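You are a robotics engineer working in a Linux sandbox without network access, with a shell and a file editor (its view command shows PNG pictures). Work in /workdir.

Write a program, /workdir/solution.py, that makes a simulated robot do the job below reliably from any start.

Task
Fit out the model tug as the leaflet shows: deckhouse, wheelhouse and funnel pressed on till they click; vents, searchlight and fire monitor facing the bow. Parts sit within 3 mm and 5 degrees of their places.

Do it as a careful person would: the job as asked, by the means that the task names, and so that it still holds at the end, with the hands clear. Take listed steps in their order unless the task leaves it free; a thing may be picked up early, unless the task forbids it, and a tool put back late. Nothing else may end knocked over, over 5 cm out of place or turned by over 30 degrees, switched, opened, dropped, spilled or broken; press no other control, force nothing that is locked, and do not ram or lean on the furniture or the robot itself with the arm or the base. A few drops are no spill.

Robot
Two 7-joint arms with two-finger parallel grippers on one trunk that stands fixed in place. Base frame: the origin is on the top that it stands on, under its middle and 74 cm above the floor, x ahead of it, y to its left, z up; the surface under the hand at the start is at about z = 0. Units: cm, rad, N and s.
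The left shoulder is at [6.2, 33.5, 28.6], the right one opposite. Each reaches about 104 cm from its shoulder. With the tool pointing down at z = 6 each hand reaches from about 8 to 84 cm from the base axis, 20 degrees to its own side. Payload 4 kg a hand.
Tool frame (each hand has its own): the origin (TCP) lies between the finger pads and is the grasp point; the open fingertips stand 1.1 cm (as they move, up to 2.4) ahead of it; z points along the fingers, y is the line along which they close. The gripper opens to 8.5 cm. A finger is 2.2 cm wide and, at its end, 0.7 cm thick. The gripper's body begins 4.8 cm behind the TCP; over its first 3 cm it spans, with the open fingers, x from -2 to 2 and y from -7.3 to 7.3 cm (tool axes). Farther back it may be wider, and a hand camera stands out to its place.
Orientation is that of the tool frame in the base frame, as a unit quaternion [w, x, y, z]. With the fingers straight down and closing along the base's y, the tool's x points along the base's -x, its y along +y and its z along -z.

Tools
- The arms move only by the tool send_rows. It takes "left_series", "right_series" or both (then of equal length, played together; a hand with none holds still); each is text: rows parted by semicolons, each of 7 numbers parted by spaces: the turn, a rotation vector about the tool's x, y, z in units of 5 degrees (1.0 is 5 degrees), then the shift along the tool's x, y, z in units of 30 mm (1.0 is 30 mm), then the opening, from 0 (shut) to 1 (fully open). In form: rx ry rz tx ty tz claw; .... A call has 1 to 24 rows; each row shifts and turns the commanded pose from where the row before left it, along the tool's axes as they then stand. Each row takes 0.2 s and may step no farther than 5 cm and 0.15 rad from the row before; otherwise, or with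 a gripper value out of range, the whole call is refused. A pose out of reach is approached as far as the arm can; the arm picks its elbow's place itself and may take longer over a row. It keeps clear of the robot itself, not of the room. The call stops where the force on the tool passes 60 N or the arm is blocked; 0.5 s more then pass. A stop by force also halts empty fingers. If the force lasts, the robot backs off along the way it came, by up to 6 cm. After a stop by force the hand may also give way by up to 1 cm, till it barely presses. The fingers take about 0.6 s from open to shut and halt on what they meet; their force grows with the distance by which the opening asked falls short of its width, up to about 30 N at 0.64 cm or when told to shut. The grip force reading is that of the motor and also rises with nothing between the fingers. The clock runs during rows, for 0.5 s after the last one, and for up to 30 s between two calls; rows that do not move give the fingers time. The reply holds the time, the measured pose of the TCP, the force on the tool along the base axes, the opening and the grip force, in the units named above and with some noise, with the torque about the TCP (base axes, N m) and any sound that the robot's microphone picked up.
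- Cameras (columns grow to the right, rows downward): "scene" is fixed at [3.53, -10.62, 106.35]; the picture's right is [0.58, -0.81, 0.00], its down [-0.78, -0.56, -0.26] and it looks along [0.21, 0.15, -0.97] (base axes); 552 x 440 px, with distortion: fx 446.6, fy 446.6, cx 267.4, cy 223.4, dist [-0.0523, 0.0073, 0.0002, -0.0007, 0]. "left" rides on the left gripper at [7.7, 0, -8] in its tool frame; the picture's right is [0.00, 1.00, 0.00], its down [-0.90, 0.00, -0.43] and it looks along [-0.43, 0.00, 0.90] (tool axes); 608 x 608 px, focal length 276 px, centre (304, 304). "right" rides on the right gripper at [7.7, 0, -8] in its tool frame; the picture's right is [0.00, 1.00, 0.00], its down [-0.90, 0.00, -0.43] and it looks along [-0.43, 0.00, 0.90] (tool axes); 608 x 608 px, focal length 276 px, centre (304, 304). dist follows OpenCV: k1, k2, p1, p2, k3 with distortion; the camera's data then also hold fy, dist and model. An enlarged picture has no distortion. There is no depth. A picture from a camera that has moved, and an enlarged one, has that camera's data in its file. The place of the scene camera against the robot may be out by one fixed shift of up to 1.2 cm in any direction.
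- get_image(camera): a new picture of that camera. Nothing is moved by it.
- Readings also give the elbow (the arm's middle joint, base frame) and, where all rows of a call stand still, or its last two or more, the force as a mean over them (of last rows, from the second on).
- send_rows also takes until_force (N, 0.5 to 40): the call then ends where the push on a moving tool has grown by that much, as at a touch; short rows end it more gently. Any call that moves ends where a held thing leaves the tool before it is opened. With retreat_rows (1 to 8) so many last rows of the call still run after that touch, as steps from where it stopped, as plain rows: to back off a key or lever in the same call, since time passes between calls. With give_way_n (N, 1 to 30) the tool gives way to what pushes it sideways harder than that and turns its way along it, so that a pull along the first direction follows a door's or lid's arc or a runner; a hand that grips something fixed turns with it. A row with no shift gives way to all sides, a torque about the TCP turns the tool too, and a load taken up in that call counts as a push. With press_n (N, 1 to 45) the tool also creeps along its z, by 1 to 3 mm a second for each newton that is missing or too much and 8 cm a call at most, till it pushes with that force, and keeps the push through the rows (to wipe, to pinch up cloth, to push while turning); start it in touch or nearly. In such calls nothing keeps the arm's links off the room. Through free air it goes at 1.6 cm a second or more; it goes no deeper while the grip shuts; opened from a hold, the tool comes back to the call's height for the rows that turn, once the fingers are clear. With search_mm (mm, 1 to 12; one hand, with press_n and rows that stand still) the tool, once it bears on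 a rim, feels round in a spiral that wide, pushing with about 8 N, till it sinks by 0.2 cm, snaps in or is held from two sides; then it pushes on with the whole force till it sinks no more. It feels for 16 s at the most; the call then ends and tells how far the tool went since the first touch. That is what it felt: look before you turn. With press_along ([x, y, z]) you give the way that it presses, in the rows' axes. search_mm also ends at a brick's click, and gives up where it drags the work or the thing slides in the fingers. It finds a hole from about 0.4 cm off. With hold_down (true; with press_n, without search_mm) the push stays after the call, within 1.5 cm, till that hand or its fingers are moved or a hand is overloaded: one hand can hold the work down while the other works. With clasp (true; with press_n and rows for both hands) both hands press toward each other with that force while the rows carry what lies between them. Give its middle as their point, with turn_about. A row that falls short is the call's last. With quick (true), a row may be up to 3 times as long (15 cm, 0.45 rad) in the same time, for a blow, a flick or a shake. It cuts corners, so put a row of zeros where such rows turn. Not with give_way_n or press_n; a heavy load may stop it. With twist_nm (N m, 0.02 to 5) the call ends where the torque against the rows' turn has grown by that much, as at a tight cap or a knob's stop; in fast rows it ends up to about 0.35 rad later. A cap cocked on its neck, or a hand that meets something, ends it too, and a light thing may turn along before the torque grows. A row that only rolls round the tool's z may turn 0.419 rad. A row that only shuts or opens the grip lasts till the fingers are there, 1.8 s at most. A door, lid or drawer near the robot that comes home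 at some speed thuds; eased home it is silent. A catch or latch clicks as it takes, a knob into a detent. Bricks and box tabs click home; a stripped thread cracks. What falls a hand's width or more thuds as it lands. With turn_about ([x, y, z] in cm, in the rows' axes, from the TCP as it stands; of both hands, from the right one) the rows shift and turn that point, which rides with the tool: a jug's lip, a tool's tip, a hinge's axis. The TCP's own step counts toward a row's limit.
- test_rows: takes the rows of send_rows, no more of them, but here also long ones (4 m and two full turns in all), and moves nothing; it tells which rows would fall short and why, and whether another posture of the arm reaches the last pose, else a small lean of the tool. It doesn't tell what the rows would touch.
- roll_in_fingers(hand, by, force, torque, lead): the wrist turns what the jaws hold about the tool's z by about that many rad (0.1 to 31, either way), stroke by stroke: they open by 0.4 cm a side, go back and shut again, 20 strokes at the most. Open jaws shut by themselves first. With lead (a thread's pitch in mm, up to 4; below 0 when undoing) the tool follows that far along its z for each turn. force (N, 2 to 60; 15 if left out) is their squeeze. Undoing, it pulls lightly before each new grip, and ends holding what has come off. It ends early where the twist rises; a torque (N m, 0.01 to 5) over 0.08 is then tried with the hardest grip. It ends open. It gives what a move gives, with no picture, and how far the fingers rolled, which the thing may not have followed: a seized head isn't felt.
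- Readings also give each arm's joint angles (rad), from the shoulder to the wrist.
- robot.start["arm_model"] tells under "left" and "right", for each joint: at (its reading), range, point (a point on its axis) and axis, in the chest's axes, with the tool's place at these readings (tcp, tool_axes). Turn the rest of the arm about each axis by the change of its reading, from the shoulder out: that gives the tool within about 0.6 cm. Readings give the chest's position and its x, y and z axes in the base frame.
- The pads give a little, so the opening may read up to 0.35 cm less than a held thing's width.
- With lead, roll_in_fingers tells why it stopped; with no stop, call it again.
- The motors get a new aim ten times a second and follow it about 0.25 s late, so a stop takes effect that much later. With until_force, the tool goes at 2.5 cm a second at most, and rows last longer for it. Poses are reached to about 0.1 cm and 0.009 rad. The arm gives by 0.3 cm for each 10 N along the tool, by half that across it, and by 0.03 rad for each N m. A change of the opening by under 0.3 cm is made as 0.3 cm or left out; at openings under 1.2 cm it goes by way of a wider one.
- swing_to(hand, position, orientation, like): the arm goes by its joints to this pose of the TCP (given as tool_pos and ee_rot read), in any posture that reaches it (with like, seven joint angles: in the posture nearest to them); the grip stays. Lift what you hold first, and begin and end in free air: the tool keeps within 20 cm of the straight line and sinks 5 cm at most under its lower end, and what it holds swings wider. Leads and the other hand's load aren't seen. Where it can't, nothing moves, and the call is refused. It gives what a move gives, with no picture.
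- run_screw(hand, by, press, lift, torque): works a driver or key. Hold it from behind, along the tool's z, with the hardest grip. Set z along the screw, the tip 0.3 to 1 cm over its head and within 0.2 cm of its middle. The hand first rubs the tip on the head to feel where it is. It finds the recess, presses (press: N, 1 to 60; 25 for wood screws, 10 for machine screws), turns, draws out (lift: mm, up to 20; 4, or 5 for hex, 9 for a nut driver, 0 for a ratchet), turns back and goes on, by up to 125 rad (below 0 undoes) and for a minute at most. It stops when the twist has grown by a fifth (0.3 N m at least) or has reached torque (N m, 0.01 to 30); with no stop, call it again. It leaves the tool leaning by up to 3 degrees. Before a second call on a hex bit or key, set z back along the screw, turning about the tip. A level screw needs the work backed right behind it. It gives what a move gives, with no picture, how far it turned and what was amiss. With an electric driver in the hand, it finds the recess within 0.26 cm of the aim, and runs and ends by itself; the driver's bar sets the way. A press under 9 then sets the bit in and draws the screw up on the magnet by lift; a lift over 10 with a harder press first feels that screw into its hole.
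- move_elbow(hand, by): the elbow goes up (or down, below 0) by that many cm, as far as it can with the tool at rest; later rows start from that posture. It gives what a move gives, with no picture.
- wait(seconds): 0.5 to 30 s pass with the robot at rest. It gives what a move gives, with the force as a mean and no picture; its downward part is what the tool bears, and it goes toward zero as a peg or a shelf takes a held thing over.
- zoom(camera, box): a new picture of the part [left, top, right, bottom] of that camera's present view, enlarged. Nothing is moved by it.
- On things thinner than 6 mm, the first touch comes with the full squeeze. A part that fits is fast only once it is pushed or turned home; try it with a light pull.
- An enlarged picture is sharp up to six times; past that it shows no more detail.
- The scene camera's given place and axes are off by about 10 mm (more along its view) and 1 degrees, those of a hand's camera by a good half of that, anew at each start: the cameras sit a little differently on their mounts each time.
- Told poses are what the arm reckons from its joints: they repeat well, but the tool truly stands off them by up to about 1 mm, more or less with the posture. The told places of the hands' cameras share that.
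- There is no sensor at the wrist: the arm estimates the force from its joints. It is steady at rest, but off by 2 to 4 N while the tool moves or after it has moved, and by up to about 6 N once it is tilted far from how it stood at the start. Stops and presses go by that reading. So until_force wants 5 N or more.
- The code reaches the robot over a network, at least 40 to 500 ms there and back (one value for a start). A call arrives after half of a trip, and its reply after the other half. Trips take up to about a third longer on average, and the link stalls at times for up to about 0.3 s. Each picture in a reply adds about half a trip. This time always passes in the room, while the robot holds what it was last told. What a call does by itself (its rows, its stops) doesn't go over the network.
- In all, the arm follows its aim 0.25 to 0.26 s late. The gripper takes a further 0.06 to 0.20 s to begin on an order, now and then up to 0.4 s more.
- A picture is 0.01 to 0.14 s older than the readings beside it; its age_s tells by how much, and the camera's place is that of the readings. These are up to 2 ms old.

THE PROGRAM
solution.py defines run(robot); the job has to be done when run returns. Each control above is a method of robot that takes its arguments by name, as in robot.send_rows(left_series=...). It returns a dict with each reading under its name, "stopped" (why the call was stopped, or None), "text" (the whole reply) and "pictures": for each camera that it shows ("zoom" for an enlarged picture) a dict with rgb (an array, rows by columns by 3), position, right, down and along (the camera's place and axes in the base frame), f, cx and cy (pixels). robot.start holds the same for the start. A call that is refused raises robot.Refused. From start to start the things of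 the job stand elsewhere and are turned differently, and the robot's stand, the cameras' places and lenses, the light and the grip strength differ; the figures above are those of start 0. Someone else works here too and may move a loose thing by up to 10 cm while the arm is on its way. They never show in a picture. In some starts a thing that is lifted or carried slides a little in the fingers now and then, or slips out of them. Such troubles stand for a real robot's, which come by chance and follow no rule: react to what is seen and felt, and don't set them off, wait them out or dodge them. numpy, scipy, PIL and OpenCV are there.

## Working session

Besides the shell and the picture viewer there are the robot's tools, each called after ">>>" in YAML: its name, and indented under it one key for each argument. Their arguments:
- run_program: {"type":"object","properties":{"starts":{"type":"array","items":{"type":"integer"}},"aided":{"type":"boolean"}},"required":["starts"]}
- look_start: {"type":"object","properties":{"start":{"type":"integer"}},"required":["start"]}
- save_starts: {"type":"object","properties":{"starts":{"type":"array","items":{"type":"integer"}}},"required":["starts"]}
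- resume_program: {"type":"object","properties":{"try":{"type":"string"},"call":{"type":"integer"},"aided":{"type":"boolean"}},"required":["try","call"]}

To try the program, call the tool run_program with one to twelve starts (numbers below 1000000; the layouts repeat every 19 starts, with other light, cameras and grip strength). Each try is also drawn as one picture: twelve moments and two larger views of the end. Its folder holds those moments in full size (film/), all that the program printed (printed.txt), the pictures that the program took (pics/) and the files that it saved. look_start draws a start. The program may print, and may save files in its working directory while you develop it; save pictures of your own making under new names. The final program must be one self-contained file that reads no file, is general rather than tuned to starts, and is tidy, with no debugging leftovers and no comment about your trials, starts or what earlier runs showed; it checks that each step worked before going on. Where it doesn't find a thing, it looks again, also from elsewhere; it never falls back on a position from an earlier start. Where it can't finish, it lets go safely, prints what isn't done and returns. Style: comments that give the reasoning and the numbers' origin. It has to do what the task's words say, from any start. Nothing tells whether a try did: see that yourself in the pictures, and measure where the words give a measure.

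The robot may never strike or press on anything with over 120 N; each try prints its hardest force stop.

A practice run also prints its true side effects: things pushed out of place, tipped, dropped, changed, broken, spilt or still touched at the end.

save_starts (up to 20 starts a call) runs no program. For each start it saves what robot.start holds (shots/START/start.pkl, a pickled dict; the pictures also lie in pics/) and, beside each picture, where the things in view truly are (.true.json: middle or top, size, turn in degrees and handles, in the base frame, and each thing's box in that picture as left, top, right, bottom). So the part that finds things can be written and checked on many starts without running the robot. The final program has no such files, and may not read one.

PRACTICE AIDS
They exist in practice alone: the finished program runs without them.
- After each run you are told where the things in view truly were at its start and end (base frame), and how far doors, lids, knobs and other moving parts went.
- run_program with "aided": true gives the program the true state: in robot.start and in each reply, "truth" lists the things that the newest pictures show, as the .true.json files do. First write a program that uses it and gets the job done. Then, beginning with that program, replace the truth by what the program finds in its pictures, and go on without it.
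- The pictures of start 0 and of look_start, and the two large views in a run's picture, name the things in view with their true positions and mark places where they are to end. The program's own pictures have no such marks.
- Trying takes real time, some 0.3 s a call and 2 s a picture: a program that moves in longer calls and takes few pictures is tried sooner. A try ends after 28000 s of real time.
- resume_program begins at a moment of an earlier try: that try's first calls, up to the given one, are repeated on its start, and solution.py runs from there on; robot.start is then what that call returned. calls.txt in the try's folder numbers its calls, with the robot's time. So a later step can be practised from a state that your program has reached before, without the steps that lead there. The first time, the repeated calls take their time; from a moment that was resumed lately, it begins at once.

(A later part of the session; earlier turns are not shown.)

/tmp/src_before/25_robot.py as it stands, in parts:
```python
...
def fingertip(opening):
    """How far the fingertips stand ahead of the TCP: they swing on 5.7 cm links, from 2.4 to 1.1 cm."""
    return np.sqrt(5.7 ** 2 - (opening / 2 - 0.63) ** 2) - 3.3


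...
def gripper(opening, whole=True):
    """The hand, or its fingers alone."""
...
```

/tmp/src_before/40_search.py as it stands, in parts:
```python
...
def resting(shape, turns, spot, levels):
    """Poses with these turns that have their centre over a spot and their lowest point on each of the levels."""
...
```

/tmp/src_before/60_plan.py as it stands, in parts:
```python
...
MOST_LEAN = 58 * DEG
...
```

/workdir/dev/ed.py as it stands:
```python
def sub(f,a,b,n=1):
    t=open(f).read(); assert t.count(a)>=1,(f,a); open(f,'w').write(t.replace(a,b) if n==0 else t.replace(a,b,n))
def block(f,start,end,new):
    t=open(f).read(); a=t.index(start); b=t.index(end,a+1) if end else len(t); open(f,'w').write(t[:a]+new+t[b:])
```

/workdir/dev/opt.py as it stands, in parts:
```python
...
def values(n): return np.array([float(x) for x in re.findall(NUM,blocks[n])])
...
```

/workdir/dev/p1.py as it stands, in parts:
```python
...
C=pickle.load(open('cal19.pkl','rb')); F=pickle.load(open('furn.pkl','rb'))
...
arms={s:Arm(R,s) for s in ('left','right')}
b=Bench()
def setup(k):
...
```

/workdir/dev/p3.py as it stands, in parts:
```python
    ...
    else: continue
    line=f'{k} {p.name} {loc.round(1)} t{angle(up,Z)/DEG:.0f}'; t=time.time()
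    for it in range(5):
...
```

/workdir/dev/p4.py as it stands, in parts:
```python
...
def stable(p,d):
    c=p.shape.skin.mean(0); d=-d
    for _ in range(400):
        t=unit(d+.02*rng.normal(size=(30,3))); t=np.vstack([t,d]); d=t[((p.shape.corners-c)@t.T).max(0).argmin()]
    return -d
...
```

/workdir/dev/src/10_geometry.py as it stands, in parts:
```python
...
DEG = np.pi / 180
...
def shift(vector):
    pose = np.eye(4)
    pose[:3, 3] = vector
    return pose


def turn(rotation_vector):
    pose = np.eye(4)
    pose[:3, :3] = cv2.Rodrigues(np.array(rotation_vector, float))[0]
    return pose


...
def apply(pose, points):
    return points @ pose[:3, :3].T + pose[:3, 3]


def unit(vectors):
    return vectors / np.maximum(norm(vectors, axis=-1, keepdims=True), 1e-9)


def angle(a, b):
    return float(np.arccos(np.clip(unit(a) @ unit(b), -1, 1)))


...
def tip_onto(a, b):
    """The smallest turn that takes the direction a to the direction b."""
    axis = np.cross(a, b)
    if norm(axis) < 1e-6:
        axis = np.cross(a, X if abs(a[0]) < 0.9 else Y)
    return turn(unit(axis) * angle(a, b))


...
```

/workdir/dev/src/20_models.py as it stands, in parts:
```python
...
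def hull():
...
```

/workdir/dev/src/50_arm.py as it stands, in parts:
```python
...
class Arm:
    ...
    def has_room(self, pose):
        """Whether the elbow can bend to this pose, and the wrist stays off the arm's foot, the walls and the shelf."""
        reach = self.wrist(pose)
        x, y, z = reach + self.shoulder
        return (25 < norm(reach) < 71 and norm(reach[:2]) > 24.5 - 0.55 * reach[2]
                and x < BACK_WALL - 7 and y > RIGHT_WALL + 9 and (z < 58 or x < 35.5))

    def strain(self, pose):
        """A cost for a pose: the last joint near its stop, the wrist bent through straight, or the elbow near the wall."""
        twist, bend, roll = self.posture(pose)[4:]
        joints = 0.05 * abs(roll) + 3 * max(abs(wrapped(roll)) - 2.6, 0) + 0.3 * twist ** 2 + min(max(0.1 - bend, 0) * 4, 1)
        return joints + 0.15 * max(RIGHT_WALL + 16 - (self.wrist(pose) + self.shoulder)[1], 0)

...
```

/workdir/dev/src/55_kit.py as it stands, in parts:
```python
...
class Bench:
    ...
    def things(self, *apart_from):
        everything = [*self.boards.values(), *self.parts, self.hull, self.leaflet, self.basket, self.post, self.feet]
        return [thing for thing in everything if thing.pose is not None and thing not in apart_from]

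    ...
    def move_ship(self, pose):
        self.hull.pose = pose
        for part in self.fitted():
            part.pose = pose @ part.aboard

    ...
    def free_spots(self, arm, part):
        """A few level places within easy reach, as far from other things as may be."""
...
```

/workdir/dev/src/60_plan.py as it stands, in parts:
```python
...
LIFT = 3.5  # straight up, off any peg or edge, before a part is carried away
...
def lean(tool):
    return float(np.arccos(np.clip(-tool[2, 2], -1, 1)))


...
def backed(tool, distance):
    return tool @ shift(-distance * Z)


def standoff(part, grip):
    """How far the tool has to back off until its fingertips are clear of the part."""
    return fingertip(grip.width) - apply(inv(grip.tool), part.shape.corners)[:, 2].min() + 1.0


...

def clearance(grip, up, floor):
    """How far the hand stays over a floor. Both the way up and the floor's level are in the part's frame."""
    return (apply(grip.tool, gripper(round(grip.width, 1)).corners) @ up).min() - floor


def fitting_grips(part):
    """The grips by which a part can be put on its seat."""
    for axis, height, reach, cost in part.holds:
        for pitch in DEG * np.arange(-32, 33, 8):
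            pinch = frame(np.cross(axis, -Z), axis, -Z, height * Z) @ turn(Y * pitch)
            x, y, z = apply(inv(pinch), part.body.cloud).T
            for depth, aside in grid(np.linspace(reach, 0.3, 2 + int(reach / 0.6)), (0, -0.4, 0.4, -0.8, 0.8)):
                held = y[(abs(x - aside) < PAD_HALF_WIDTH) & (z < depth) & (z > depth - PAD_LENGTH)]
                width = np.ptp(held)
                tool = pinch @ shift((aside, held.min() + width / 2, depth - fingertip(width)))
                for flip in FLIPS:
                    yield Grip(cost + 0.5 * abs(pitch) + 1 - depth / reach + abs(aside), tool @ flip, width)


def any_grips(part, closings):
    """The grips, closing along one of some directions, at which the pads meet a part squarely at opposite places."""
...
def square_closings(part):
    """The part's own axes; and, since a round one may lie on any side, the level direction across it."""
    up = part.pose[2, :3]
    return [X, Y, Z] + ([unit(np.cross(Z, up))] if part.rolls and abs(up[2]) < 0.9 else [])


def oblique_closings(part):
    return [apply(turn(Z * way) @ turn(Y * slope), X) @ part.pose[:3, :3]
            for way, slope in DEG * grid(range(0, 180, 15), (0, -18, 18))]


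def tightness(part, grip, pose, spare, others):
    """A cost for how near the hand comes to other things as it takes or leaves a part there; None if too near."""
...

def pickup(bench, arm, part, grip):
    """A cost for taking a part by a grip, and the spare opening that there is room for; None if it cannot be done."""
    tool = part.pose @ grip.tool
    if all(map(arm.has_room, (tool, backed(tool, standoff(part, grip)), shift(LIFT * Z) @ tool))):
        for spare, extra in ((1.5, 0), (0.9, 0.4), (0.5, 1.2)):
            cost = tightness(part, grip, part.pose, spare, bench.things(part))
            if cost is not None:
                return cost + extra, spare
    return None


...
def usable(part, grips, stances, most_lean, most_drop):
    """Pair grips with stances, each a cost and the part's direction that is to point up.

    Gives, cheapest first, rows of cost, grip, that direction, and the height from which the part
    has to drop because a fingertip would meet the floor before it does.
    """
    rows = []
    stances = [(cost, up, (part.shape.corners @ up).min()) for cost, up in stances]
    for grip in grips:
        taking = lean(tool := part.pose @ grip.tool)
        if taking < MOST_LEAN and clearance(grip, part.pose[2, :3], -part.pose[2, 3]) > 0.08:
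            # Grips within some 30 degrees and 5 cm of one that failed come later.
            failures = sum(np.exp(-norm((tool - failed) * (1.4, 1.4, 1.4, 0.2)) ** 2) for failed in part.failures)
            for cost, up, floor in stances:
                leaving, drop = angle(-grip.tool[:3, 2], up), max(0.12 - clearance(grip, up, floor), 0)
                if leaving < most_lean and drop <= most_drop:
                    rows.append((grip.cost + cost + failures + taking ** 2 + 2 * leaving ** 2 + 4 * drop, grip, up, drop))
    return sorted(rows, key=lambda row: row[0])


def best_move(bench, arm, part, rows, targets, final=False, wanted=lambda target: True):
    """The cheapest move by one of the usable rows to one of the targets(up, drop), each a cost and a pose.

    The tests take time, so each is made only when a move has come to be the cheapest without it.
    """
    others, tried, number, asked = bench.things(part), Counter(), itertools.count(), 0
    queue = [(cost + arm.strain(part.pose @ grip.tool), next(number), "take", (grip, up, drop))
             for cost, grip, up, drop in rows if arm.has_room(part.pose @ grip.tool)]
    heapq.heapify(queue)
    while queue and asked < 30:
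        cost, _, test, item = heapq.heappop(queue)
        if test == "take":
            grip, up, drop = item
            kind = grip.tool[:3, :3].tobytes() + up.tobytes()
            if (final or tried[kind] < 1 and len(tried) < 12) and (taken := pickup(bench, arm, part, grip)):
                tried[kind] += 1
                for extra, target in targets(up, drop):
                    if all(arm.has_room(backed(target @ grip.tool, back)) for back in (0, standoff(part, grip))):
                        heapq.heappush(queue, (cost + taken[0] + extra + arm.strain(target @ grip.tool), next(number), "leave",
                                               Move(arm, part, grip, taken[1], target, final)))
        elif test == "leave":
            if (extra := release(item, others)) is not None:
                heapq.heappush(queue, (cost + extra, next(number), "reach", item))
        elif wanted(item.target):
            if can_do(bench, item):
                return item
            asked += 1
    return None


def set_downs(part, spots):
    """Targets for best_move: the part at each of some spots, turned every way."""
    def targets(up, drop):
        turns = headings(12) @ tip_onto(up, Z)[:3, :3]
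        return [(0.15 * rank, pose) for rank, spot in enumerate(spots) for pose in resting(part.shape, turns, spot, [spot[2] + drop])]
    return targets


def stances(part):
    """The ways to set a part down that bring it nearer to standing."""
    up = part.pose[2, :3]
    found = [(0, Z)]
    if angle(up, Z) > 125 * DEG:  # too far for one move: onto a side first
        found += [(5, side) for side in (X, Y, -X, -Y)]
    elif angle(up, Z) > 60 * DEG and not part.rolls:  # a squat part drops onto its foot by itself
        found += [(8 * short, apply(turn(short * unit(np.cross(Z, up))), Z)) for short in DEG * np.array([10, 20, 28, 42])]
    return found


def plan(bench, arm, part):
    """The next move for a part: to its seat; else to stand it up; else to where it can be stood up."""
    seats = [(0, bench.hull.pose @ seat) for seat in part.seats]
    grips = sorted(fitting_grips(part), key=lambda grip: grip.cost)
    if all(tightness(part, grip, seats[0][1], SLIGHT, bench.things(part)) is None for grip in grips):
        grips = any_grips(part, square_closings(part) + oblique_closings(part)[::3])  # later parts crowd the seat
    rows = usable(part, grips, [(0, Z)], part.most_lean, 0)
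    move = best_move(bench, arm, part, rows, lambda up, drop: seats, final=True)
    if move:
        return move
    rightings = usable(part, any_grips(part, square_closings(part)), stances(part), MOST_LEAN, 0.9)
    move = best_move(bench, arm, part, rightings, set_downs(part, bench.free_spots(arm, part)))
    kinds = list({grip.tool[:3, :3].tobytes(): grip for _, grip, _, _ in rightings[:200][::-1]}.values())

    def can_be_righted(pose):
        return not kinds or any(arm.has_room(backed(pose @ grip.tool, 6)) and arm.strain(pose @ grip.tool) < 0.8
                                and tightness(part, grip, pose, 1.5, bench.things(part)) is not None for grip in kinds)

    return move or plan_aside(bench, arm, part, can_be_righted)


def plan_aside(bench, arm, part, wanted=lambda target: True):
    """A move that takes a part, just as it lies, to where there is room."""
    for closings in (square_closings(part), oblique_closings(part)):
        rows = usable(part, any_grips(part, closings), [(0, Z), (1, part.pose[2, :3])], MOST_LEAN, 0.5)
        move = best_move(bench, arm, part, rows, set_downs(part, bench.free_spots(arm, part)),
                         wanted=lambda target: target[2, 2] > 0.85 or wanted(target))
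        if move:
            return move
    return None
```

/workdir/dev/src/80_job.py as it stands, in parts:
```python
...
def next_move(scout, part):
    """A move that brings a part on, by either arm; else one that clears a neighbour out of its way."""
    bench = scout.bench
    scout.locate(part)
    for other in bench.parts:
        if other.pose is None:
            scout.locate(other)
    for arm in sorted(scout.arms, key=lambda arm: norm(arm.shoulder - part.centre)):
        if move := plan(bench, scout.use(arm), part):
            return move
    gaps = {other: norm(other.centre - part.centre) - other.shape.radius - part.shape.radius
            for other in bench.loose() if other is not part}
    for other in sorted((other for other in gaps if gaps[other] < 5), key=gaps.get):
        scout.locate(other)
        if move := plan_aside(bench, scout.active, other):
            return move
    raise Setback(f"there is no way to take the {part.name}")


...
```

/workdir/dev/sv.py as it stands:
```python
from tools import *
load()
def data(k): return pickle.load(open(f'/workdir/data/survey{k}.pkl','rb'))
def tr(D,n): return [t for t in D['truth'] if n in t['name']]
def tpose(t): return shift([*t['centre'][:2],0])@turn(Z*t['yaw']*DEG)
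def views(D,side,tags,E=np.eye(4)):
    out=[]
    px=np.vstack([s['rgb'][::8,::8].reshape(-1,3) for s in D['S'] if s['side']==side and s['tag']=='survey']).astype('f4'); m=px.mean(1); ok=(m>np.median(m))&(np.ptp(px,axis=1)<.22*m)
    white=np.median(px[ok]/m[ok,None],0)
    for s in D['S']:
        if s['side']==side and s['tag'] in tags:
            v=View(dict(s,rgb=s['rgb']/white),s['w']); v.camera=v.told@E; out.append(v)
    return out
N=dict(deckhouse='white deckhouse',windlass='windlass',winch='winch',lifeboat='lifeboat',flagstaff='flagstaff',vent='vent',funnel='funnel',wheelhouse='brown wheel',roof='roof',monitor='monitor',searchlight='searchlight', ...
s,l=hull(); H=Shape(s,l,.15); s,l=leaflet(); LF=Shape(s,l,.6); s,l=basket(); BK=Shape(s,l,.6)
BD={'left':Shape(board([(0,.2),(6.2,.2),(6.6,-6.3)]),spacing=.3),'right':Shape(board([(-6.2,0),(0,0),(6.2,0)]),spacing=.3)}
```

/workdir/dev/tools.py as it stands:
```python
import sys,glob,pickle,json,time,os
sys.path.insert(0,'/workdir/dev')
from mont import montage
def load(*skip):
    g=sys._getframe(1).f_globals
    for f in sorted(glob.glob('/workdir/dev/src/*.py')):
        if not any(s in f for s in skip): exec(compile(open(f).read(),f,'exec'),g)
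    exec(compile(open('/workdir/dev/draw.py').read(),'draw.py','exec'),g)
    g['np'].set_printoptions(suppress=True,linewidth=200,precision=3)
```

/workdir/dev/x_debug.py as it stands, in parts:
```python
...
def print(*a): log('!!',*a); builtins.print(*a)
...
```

```bash
cd /workdir/dev; cat > p5.py <<'E'
import sys; sys.argv=sys.argv[:1]
from p4 import *
import sv
G=plan.__globals__; C=Counter()
def w(name):
    old=G[name]
    def f(*a,**k):
        r=old(*a,**k)
        if name=='routes': r=list(r)
        C[name,sys._getframe(1).f_code.co_name,len(r) if name=='usable' else r is not None and (r==0 or bool(r)) and r is not False]+=1; return r
    G[name]=f
for n in('pickup','tightness','can_do','routes','usable'): w(n)
setup(16); i=12; p=b.parts[i]; up=stable(p,X*1.)
for q in b.parts[:i]: q.aboard=q.seats[0]
b.move_ship(b.hull.pose); arm=arms[p.side]; print(b.free_spots(arm,p)); c=b.free_spots(arm,p)[0]
p.pose=resting(p.shape,tip_onto(up,Z)[None,:3,:3],c,[c[2]])[0]
print(plan(b,arm,p),C)
E
OMP_NUM_THREADS=1 python3 p5.py
```

```text
[array([ 30.  , -24.  ,   0.88]), array([ 40.  , -24.  ,   0.88]), array([ 40.  , -30.  ,   0.88]), array([ 34., -15.,   0.]), array([ 40., -15.,   0.])]
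None Counter({('tightness', '<genexpr>', False): 3581, ('tightness', 'release', True): 1162, ('tightness', 'pickup', False): 147, ('tightness', 'release', False): 95, ('pickup', 'best_move', False): 49, ('tightness', 'pickup', True): 24, ('pickup', 'best_move', True): 24, ('tightness', '<genexpr>', True): 1, ('usable', 'plan', 0): 1, ('usable', 'plan', 150): 1, ('usable', 'plan_aside', 1087): 1, ('usable', 'plan_aside', 1730): 1})
```

```bash
cd /workdir/dev; cat > /tmp/e.py <<'E'
from ed import *
f='src/60_plan.py'
block(f,"    kinds = list(","def plan_aside",'''    if move:
        return move
    kinds = {}  # for each way that the hand can point, a grip that would do if the part lay free
    for _, grip, _, _ in rightings[:200]:
        if grip.tool[:3, :3].tobytes() not in kinds and tightness(part, grip, part.pose, 1.5, []) is not None:
            kinds[grip.tool[:3, :3].tobytes()] = grip

    def can_be_righted(pose):
        return not kinds or any(arm.has_room(backed(pose @ grip.tool, 6)) and arm.strain(pose @ grip.tool) < 0.8
                                and tightness(part, grip, pose, 1.5, bench.things(part)) is not None for grip in kinds.values())

    return plan_aside(bench, arm, part, can_be_righted)


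''')
sub(f,"any(arm.has_room(backed(pose @ grip.tool, 6)) and arm.strain(pose @ grip.tool) < 0.8","any(has_way_out(arm, part, grip, pose) and arm.strain(pose @ grip.tool) < 0.8")
sub(f,"if all(arm.has_room(backed(target @ grip.tool, back)) for back in (0, standoff(part, grip))):","if has_way_out(arm, part, grip, target):")
sub(f,'''    tool = part.pose @ grip.tool
    if all(map(arm.has_room, (tool, backed(tool, standoff(part, grip)), shift(LIFT * Z) @ tool))):
''','''    if has_way_out(arm, part, grip, part.pose):
''')
sub(f,'''def pickup(''','''def has_way_out(arm, part, grip, pose):
    """Whether the arm has room to hold a part there, to lift it, and to back off from it."""
    tool = pose @ grip.tool
    return all(map(arm.has_room, (tool, backed(tool, standoff(part, grip)), shift(LIFT * Z) @ tool)))


def pickup(''')
f='src/80_job.py'
sub(f,'''    for other in sorted((other for other in gaps if gaps[other] < 5), key=gaps.get):
''','''    for other in sorted((other for other in gaps if gaps[other] < 5), key=gaps.get) + [part]:
''')
sub(f,"else one that clears a neighbour out of its way.","else one that gets it away from its neighbours.")
E
PYTHONPATH=. python3 /tmp/e.py; export OMP_NUM_THREADS=1; (timeout 570 python3 p4.py 10 11 12 > /tmp/a.txt 2>&1; timeout 450 python3 p3.py 4 any 380 >> /tmp/c.txt 2>&1) & timeout 570 python3 p3.py 3 any 480 >/tmp/b.txt 2>&1; wait; cat /tmp/a.txt| sed 's/  */ /g'; for f in /tmp/c.txt /tmp/b.txt; do wc -l $f; grep "NONE\|LOOP\|Error" $f; done
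```

```text
fire monitor [ 1. -0.1 -0. ] (y0,0)<91:91> (y48,43)<0:0> (y0,0) 6s
fire monitor [-0.2 1. -0. ] (x40,50)<0:0> (y0,0) 2s
fire monitor [-0.2 -1. -0. ] (x56,34)<0:0> (y0,0) 3s
searchlight [ 1. -0. 0.1] NONE 54s
searchlight [-1. -0. 0.1] (y40,44)<0:0> (x0,0) 2s
searchlight [0.1 1. 0. ] (x40,48)<0:0> (x0,0) 1s
searchlight [ 0.1 -1. 0. ] (x56,32) 0s
mast [ 1. -0.1 -0.1] NONE 51s
mast [-1. 0.1 -0.1] (y48,45)<0:0> (x0,0) 2s
27 /tmp/c.txt
18 flagstaff [-3.  -0.6  0. ] t95 NONE 62s
12 searchlight [-2.2  1.6  0. ] t88 NONE 85s
8 searchlight [ 1.6 -3.8  0. ] t85 (0,0) NONE 94s
35 /tmp/b.txt
9 flagstaff [ 4.8 -2.4  0. ] t95 NONE 97s
5 flagstaff [-0.8  5.2  0. ] t95 NONE 80s
10 searchlight [-5.3  4.2  0. ] t85 NONE 91s
```

```bash
cd /workdir/dev; cat >> p5.py <<'E'
R_=usable(p, any_grips(p, square_closings(p)), stances(p), MOST_LEAN, 0.9)
for c_,g,u,d in R_[:40:2]:
    print(round(c_,2),round(g.width,2),g.tool[:3,1].round(2),apply(g.tool,fingertip(g.width)*Z).round(2),round(lean(p.pose@g.tool)/DEG),round(d,2),tightness(p,g,p.pose,1.5,[]),tightness(p,g,p.pose,1.5,b.things(p)),round(clearance(g,p.pose[2,:3],-p.pose[2,3]),2))
E
sed -i 's/^print(plan(b,arm,p),C)/#/' p5.py; OMP_NUM_THREADS=1 python3 p5.py
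```

```text
[array([ 30.  , -24.  ,   0.88]), array([ 40.  , -24.  ,   0.88]), array([ 40.  , -30.  ,   0.88]), array([ 34., -15.,   0.]), array([ 40., -15.,   0.])]
2.44 0.64 [-0.07 -1.   -0.  ] [-0.21  0.    3.3 ] 56 0 0.16842087083243967 None 0.33
2.55 0.7 [-0.07 -1.   -0.  ] [-0.34  0.03  4.21] 56 0 0.6594317939697709 None 0.14
2.61 0.59 [-0.07 -1.   -0.  ] [-0.18  0.01  3.52] 48 0 0.07968227571350328 None 0.43
2.68 1.28 [-0.07 -1.   -0.  ] [-0.32  0.02  0.99] 56 0 0.1531043409466944 None 0.34
2.76 0.6 [0. 1. 0.] [-0.18 -0.    3.52] 48 0 0.182458388358192 None 0.36
2.8 0.7 [-0.07 -1.   -0.  ] [0.05 0.   4.71] 56 0 0.04203525005377046 None 0.5
2.82 1.28 [-0.07 -1.   -0.  ] [-0.47  0.03  1.17] 48 0 0.23026731040721748 None 0.28
2.86 1.28 [0. 1. 0.] [-0.47 -0.    1.17] 48 0 0.5016192489234705 None 0.19
2.91 0.63 [0.07 1.   0.  ] [-0.59  0.04  3.36] 40 0 0.6491685413065282 None 0.14
2.93 0.68 [ 0. -1. -0.] [ 0.18 -0.    3.81] 56 0 0.01257546247320096 None 0.61
2.98 0.7 [-0.07 -1.   -0.  ] [-0.26  0.02  4.48] 48 0 0.20378891136121302 None 0.3
3.01 4.22 [ 0. -1. -0.] [ 0.03 -0.    6.83] 48 0 0.2753348011604552 None 0.25
3.05 0.6 [-0.07 -1.   -0.  ] [ 0.31 -0.03  2.91] 56 0 0.0 None 0.87
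3.11 1.28 [-0.07 -1.   -0.  ] [ 0.06 -0.    1.5 ] 56 0 0.0 None 0.7
3.12 0.59 [0.07 1.   0.  ] [-0.12  0.01  3.71] 40 0 0.00389204546270816 None 0.59
3.13 1.28 [0. 1. 0.] [-0.57 -0.    1.37] 40 0 0.48169082535745683 None 0.19
3.14 4.22 [0. 1. 0.] [-0.16 -0.    6.69] 40 0 0.4444504425859693 None 0.19
3.15 0.59 [0. 1. 0.] [-0.12 -0.    3.71] 40 0 0.0536468908072642 None 0.52
3.16 4.22 [0.07 1.   0.  ] [ 0.03 -0.    6.83] 48 0 0.06909875804718446 None 0.45
3.19 1.28 [ 0. -1. -0.] [ 0.06 -0.    1.5 ] 56 0 0.006303118944256253 None 0.6
```

```bash
cd /workdir/dev; sed -i '/^for c_,g,u,d/,$d' p5.py; cat >> p5.py <<'E'
for g in (R_[4][1],R_[5][1]):
  for extra,T in set_downs(p,b.free_spots(arm,p)[:2])(p.pose[2,:3],0):
    print(f"{int(has_way_out(arm,p,g,T))} {arm.strain(T@g.tool):.1f} {int(tightness(p,g,T,1.5,b.things(p)) is not None)}",end=' | ')
  print()
E
OMP_NUM_THREADS=1 python3 p5.py
```

```text
[array([ 30.  , -24.  ,   0.88]), array([ 40.  , -24.  ,   0.88]), array([ 40.  , -30.  ,   0.88]), array([ 34., -15.,   0.]), array([ 40., -15.,   0.])]
0 1.3 0 | 0 0.7 0 | 0 1.4 0 | 0 2.1 0 | 1 1.9 0 | 1 1.3 0 | 1 1.5 0 | 1 1.7 0 | 1 1.4 0 | 1 1.4 0 | 1 2.0 0 | 0 1.8 0 | 0 1.1 0 | 0 1.1 0 | 0 1.5 0 | 0 2.5 0 | 1 1.3 0 | 0 1.0 0 | 0 1.4 0 | 0 1.5 0 | 1 1.1 0 | 1 0.9 0 | 1 1.5 0 | 0 1.6 0 | 
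0 1.4 0 | 0 2.1 0 | 0 2.4 0 | 0 3.0 0 | 0 2.6 0 | 1 1.3 0 | 0 1.5 0 | 1 1.7 0 | 1 1.4 0 | 1 1.3 0 | 1 1.9 0 | 0 0.9 0 | 0 1.3 0 | 0 1.3 0 | 0 2.3 0 | 0 3.4 0 | 0 2.1 0 | 0 1.0 0 | 0 1.4 0 | 0 1.5 0 | 1 1.0 0 | 1 0.9 0 | 1 1.6 0 | 0 1.4 0 | 
```

```bash
cd /workdir/dev; cat > /tmp/e.py <<'E'
from ed import *
f='src/60_plan.py'
sub(f,"clearance(grip, part.pose[2, :3], -part.pose[2, 3]) > 0.08","clearance(part, grip, part.pose[2, :3]) > 0.08")
sub(f,"    stances = [(cost, up, (part.shape.corners @ up).min()) for cost, up in stances]\n","")
sub(f,"for cost, up, floor in stances:","for cost, up in stances:")
sub(f,"clearance(grip, up, floor), 0)","clearance(part, grip, up), 0)")
block(f,"def clearance(","def fitting_grips",'''def clearance(part, grip, up):
    """How far the hand stays over what a part lies on, when that direction of the part points up."""
    return (apply(grip.tool, gripper(round(grip.width, 1)).corners) @ up).min() - (part.shape.corners @ up).min()


''')
E
PYTHONPATH=. python3 /tmp/e.py; export OMP_NUM_THREADS=1; (timeout 570 python3 p4.py 11 12 > /tmp/a.txt 2>&1; timeout 500 python3 p3.py 4 any 400 > /tmp/c.txt 2>&1) & timeout 570 python3 p3.py 3 any 460 >/tmp/b.txt 2>&1; wait; cat /tmp/a.txt| sed 's/  */ /g'; for f in /tmp/c.txt /tmp/b.txt; do wc -l $f; grep "NONE\|LOOP\|Error" $f; done
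```

```text
searchlight [ 1. -0. 0.1] (y0,0)<86:86> (y48,38)<0:0> (x0,0) 4s
searchlight [-1. -0. 0.1] (y40,44)<0:0> (x0,0) 1s
searchlight [0.1 1. 0. ] (x32,56)<0:0> (x0,0) 1s
searchlight [ 0.1 -1. 0. ] (x56,32) 0s
mast [ 1. -0.1 -0.1] (y4,4)<93:93> (y40,53)<0:0> (x0,0) 4s
mast [-1. 0.1 -0.1] (y48,45)<0:0> (x0,0) 1s
75 /tmp/c.txt
12 searchlight [-2.2  1.6  0. ] t88 (9,9) (2,2) (2,2) (2,2) (2,2) LOOP 21s
8 searchlight [ 1.6 -3.8  0. ] t85 (0,0) (5,5) (5,5) (5,5) (5,5) LOOP 9s
97 /tmp/b.txt
10 searchlight [-5.3  4.2  0. ] t85 (32,32) (5,5) (5,5) (5,5) (5,5) LOOP 8s
```

```bash
cd /workdir/dev; cat > /tmp/e.py <<'E'
from ed import *
f='src/60_plan.py'
block(f,"def stances(part):","def plan(bench",'''def standing_up(part):
    """The stances in which a part ends on its foot. A squat one need not be upright: it topples there by itself."""
    up = part.pose[2, :3]
    shorts = () if part.rolls or not 60 * DEG < angle(up, Z) < 125 * DEG else DEG * np.array([10, 20, 28, 42])
    return [(0, Z)] + [(8 * short, apply(turn(short * unit(np.cross(Z, up))), Z)) for short in shorts]


''')
sub(f,"stances(part), MOST_LEAN","standing_up(part), MOST_LEAN")
block(f,"    def can_be_righted(pose):",None,'''    def can_be_righted(pose):
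        return any(has_way_out(arm, part, grip, pose) and arm.strain(pose @ grip.tool) < 0.8
                   and tightness(part, grip, pose, 1.5, bench.things(part)) is not None for grip in kinds.values())

    if kinds or part.pose[2, 2] > 0.5:
        return plan_aside(bench, arm, part, [part.pose[2, :3]], lambda pose: not kinds or pose[2, 2] > 0.85 or can_be_righted(pose))
    return plan_aside(bench, arm, part, [side for side in (X, Y, -X, -Y) if side @ part.pose[2, :3] < 0.95])


def plan_aside(bench, arm, part, ups, wanted=lambda target: True):
    """A move that takes a part to where there is room: upright, or else with one of some directions up."""
    for closings in (square_closings(part), oblique_closings(part)):
        rows = usable(part, any_grips(part, closings), [(0, Z)] + [(1, up) for up in ups], MOST_LEAN, 0.7)
        move = best_move(bench, arm, part, rows, set_downs(part, bench.free_spots(arm, part)), wanted=wanted)
        if move:
            return move
    return None
''')
sub(f,"else to where it can be stood up.","else to where, or onto a side from which, it can be stood up.")
sub('src/80_job.py',"plan_aside(bench, scout.active, other)","plan_aside(bench, scout.active, other, [other.pose[2, :3]])")
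E
PYTHONPATH=. python3 /tmp/e.py; sed -i "s/t{angle(up,Z)\/DEG:.0f}'/{up.round(1)}'/" p3.py; export OMP_NUM_THREADS=1; (timeout 570 python3 p4.py 0 1 3 7 8 9 > /tmp/a.txt 2>&1; timeout 400 python3 p3.py 4 any 330 > /tmp/c.txt 2>&1) & timeout 570 python3 p3.py 3 any 460 >/tmp/b.txt 2>&1; wait; grep "\-1. *\]\|-0.9\]" /tmp/a.txt| sed 's/  */ /g'; for f in /tmp/c.txt /tmp/b.txt; do wc -l $f; grep "NONE\|LOOP\|Error\|searchl" $f; done
```

```text
deckhouse [ 0. 0. -1.] (y32,58)<90:90> (y56,34)<0:0> (y0,0) 6s
windlass [-0. -0. -1.] (y48,42)<90:90> (y40,40)<10:0> (x0,0) 7s
lifeboat [ 0.3 0. -0.9] (x51,42)<90:0> (x0,0) 12s
funnel [-0. -0. -1.] (y48,42)<90:90> (y41,50)<0:0> (y0,0) 5s
wheelhouse [-0. -0. -1.] (y56,34)<90:90> (y56,34)<0:0> (x0,0) 11s
roof [ 0.3 -0. -0.9] (y16,54)<90:90> (y32,48)<10:0> (y0,0) 3s
92 /tmp/c.txt
9 searchlight [-2.5 -7.1  0. ] [-1.  -0.   0.1] (0,0) (40,44) (0,0) 5s
4 searchlight [-4.9  5.6  0. ] [0.1 1.  0. ] (16,16) (32,56) (0,0) 4s
12 searchlight [-2.2  1.6  0. ] [ 0.1 -1.   0. ] (9,9) (2,2) (2,2) (2,2) (2,2) LOOP 20s
8 searchlight [ 1.6 -3.8  0. ] [ 0.8 -0.6  0.1] (5,40) (0,0) (48,42) (0,0) 6s
3 searchlight [-2.5  2.8  0. ] [0.1 1.  0. ] (32,56) (0,0) 3s
7 searchlight [-1.4 -1.8  0. ] [-0.  0.  1.] (0,0) 0s
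0 searchlight [-1.9  0.7  0. ] [ 0.1 -1.   0. ] (40,48) (0,0) 1s
0 searchlight [-2.7 -5.1  0. ] [ 0.1 -1.   0. ] (40,48) (0,0) 1s
15 searchlight [-0.3 -4.4  0. ] [ 0.1 -1.   0. ] (40,48) (0,0) 1s
5 searchlight [-7.5 -5.3  0. ] [ 0.8 -0.6  0.1] (32,8) (48,42) (0,0) 1s
122 /tmp/b.txt
11 searchlight [-0.9  0.4  0. ] [ 0.1 -1.   0. ] (2,2) (56,32) 2s
10 searchlight [-5.3  4.2  0. ] [ 0.8 -0.6  0.1] (40,10) (8,8) (56,34) (0,0) 7s
1 searchlight [ 3.9 -4.   0. ] [0.1 1.  0. ] (40,48) (0,0) 1s
10 searchlight [-4.8 -3.2  0. ] [ 0.1 -1.   0. ] (16,16) (48,40) (0,0) 3s
3 searchlight [ 6.9 -5.2  0. ] [0.1 1.  0. ] (56,32) (0,0) 2s
9 searchlight [-2.6 -2.   0. ] [ 0.1 -1.   0. ] (2,2) (56,32) 2s
12 searchlight [4.3 7.6 0. ] [-1.  -0.   0.1] (48,36) (0,0) 2s
0 searchlight [-7.9  6.3  0. ] [0.1 1.  0. ] (9,9) (40,48) (0,0) 5s
14 searchlight [4.4 5.  0. ] [-1.  -0.   0.1] (0,0) (48,36) (0,0) 2s
5 searchlight [1.5 1.4 0. ] [0. 0. 1.] (0,0) 0s
18 searchlight [ 2.  -2.7  0. ] [-1.   0.   0.1] (40,44) (0,0) 1s
0 searchlight [ 7.9 -4.6  0. ] [-1.  -0.   0.1] (10,10) (32,52) (0,0) 3s
14 searchlight [-3.9 -2.6  0. ] [ 0.1 -1.   0. ] (56,32) 0s
18 searchlight [-1.2  1.8  0. ] [ 1.  -0.   0.1] (0,0) (32,54) (0,0) 3s
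2 searchlight [-4.2  0.2  0. ] [ 1.  -0.   0.1] (4,4) (32,54) (0,0) 2s
15 searchlight [-2.5  3.9  0. ] [-1.  -0.   0.1] (0,0) (48,36) (8,8) 4s
3 searchlight [-7.8 -3.9  0. ] [-1.  -0.   0.1] (48,36) (0,0) 1s
```

```bash
cd /workdir/dev; sed "s/^    line=f'{k} {p.name}/    if not (k==12 and p.name=='searchlight'): continue\n    pickle.dump(p.pose,open('\/tmp\/pose.pkl','wb'));break\n&/" p3.py > /tmp/p3b.py; cp /tmp/p3b.py p3b.py; export OMP_NUM_THREADS=1; python3 p3b.py 4 any 300; rm p3b.py; sed -i '/^setup(16)/,$d' p5.py; cat >> p5.py <<'E'
setup(12); i=11; p=b.parts[i]
for q in b.parts[:i]: q.aboard=q.seats[0]
b.move_ship(b.hull.pose); arm=arms[p.side]; p.pose=pickle.load(open('/tmp/pose.pkl','rb'))
for it in range(2):
    C.clear(); m=plan(b,arm,p); print(C,p.pose[2,:3],m.target[:3,3]); p.pose=m.target
R_=usable(p, any_grips(p, square_closings(p)), standing_up(p), MOST_LEAN, 0.9)
for c_,g,u,d in R_[:20:2]:
    T=resting(p.shape,np.eye(4)[None,:3,:3],np.zeros(3),[d])[0]
    print(round(c_,2),round(g.width,2),g.tool[:3,1].round(2),apply(g.tool,fingertip(g.width)*Z).round(2),round(lean(p.pose@g.tool)/DEG),round(lean(T@g.tool)/DEG),round(d,2),tightness(p,g,p.pose,1.5,[]),tightness(p,g,T,1.6,[]))
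E
python3 p5.py
```

```text
Counter({('tightness', 'pickup', False): 213, ('pickup', 'best_move', False): 71, ('tightness', '<genexpr>', False): 22, ('tightness', 'plan', True): 14, ('tightness', 'release', True): 4, ('tightness', 'pickup', True): 3, ('pickup', 'best_move', True): 3, ('tightness', '<genexpr>', True): 2, ('routes', 'can_do', True): 2, ('usable', 'plan', 1): 1, ('usable', 'plan', 58): 1, ('usable', 'plan_aside', 1111): 1, ('can_do', 'best_move', True): 1}) [ 0.054 -0.998  0.04 ] [ 32.927 -16.41    0.549]
Counter({('tightness', 'pickup', False): 123, ('tightness', 'release', False): 103, ('pickup', 'best_move', False): 47, ('tightness', 'pickup', True): 15, ('pickup', 'best_move', True): 15, ('tightness', 'plan', True): 14, ('tightness', '<genexpr>', False): 5, ('tightness', '<genexpr>', True): 2, ('tightness', 'plan', False): 2, ('routes', 'can_do', True): 2, ('usable', 'plan', 1): 1, ('usable', 'plan', 58): 1, ('usable', 'plan_aside', 1111): 1, ('tightness', 'release', True): 1, ('can_do', 'best_move', True): 1}) [ 0.054 -0.998  0.04 ] [ 32.927 -16.41    0.549]
2.19 1.38 [-1. -0. -0.] [ 0.04 -0.56  0.95] 56 32 0 0.6002809484049823 0.12073947248479433
2.31 1.39 [-1.   -0.05 -0.  ] [ 0.05 -0.32  1.02] 48 40 0 1.050345074647906 0.17878407814338015
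2.46 1.38 [1. 0. 0.] [ 0.04 -0.53  0.84] 48 40 0 0.3560059971443567 0.7049920948563282
2.47 1.38 [-1. -0. -0.] [ 0.04 -0.5   1.38] 56 32 0 0.841648588447584 0.0
2.57 1.39 [1.   0.05 0.  ] [ 0.05 -0.29  0.95] 40 48 0 0.5167501775835674 0.6617288558874201
2.63 1.39 [1.   0.05 0.  ] [ 0.05 -0.31  1.45] 48 40 0 None 0.0
2.65 1.38 [1. 0. 0.] [ 0.04 -0.51  1.27] 48 40 0 0.3389584574395122 0.012875494640270685
2.65 1.38 [-1. -0. -0.] [ 0.04 -0.73  1.24] 56 32 0 0.15461453045339874 0.0
2.67 1.39 [-1.   -0.05 -0.  ] [ 0.06 -0.54  0.84] 48 40 0 0.19311649340008297 0.6767140809094638
2.74 1.39 [1.   0.05 0.  ] [ 0.06 -0.53  1.27] 48 40 0 0.18063688359022934 0.010929867372724777
```

```bash
cd /workdir/dev; sed -i '/^R_=/,$d' p5.py; cat >> p5.py <<'E'
print(b.free_spots(arm,p),b.parts[12].centre,b.boards['right'].centre,b.hull.centre)
old=G['release']
def rel(m,o):
    r=old(m,o)
    if r is None and not m.final:
        T=m.target@m.grip.tool
        C[round(lean(T)/DEG),tuple(apply(m.grip.tool,fingertip(m.grip.width)*Z).round(1).tolist()),tuple(t.name for t in o if tightness(p,m.grip,m.target,1.6,[t]) is None)[:3]]+=1
    return r
G['release']=rel; C.clear(); plan(b,arm,p); print({k:v for k,v in C.items() if not isinstance(k[0],str)})
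E
OMP_NUM_THREADS=1 python3 p5.py | tail -2
```

```text
[array([ 34., -17.,   0.]), array([ 28., -17.,   0.]), array([ 39.  , -37.  ,   0.88]), array([ 45., -35.,   0.]), array([ 39.   , -22.   ,   0.879])] [ 33.465 -28.234   5.91 ] [ 29.868 -29.927  -0.701] [25.077 -3.697  3.838]
{(48, (0.0, -0.3, 1.4), ('hull', 'leaflet')): 1, (48, (0.0, -0.3, 1.4), ('windlass', 'hull')): 3, (48, (0.0, -0.3, 1.4), ('leaflet',)): 7, (48, (0.0, -0.3, 1.4), ('deckhouse', 'windlass', 'wheelhouse')): 2, (48, (0.0, -0.3, 1.0), ('hull', 'leaflet')): 1, (48, (0.0, -0.3, 1.0), ('windlass', 'hull')): 2, (48, (0.0, -0.3, 1.4), ('right board', 'mast')): 3, (48, (0.0, -0.3, 1.4), ('deckhouse', 'windlass', 'winch')): 1, (48, (0.0, -0.3, 1.0), ('right board', 'leaflet')): 1, (48, (0.0, -0.3, 1.4), ('deckhouse', 'windlass', 'funnel')): 2, (48, (0.0, -0.3, 1.0), ('deckhouse', 'windlass', 'wheelhouse')): 2, (48, (0.0, -0.3, 1.4), ('right board', 'mast', 'leaflet')): 1, (48, (0.0, -0.3, 1.0), ('deckhouse', 'windlass', 'hull')): 1, (48, (0.0, -0.3, 1.4), ('deckhouse', 'winch', 'lifeboat')): 1, (48, (0.0, -0.3, 1.0), ('right board', 'mast')): 5, (48, (0.0, -0.3, 1.0), ('leaflet',)): 6, (48, (0.0, -0.3, 1.0), ('deckhouse', 'windlass', 'port vent')): 1, (48, (0.0, -0.3, 1.0), ('deckhouse', 'windlass', 'winch')): 1, (48, (0.0, -0.3, 1.0), ('right board', 'mast', 'leaflet')): 1, (48, (0.0, -0.3, 1.0), ('deckhouse', 'winch', 'lifeboat')): 1, (48, (0.0, -0.3, 1.4), ('mast',)): 3, (48, (0.0, -0.3, 1.4), ('deckhouse', 'winch', 'starboard vent')): 1, (48, (0.0, -0.3, 1.4), ('lifeboat', 'hull')): 1, (48, (0.0, -0.3, 1.0), ('deckhouse', 'winch', 'starboard vent')): 1, (48, (0.0, -0.3, 1.0), ('deckhouse', 'windlass', 'funnel')): 1, (48, (0.0, -0.3, 1.4), ('right board',)): 1, (48, (0.0, -0.3, 1.0), ('right board',)):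 1, (56, (0.0, -0.3, 1.3), ('left board', 'right board', 'deckhouse')): 19, (56, (0.0, -0.1, 1.6), ('left board', 'right board', 'deckhouse')): 19, (56, (0.0, -0.3, 1.3), ('leaflet',)): 3, (56, (0.0, -0.1, 1.6), ('leaflet',)): 3, (56, (0.0, -0.3, 1.3), ('right board', 'mast')): 1, (56, (0.0, -0.1, 1.6), ('right board', 'mast')): 1, (56, (0.0, -0.3, 1.3), ('windlass', 'hull')): 1, (56, (0.0, -0.1, 1.6), ('windlass', 'hull')): 1, (56, (0.0, -0.3, 1.3), ('deckhouse', 'windlass', 'funnel')): 1, (56, (0.0, -0.1, 1.6), ('deckhouse', 'windlass', 'funnel')): 1, (2, (0.2, 0.3, 1.2), ('right board',)): 1}
```

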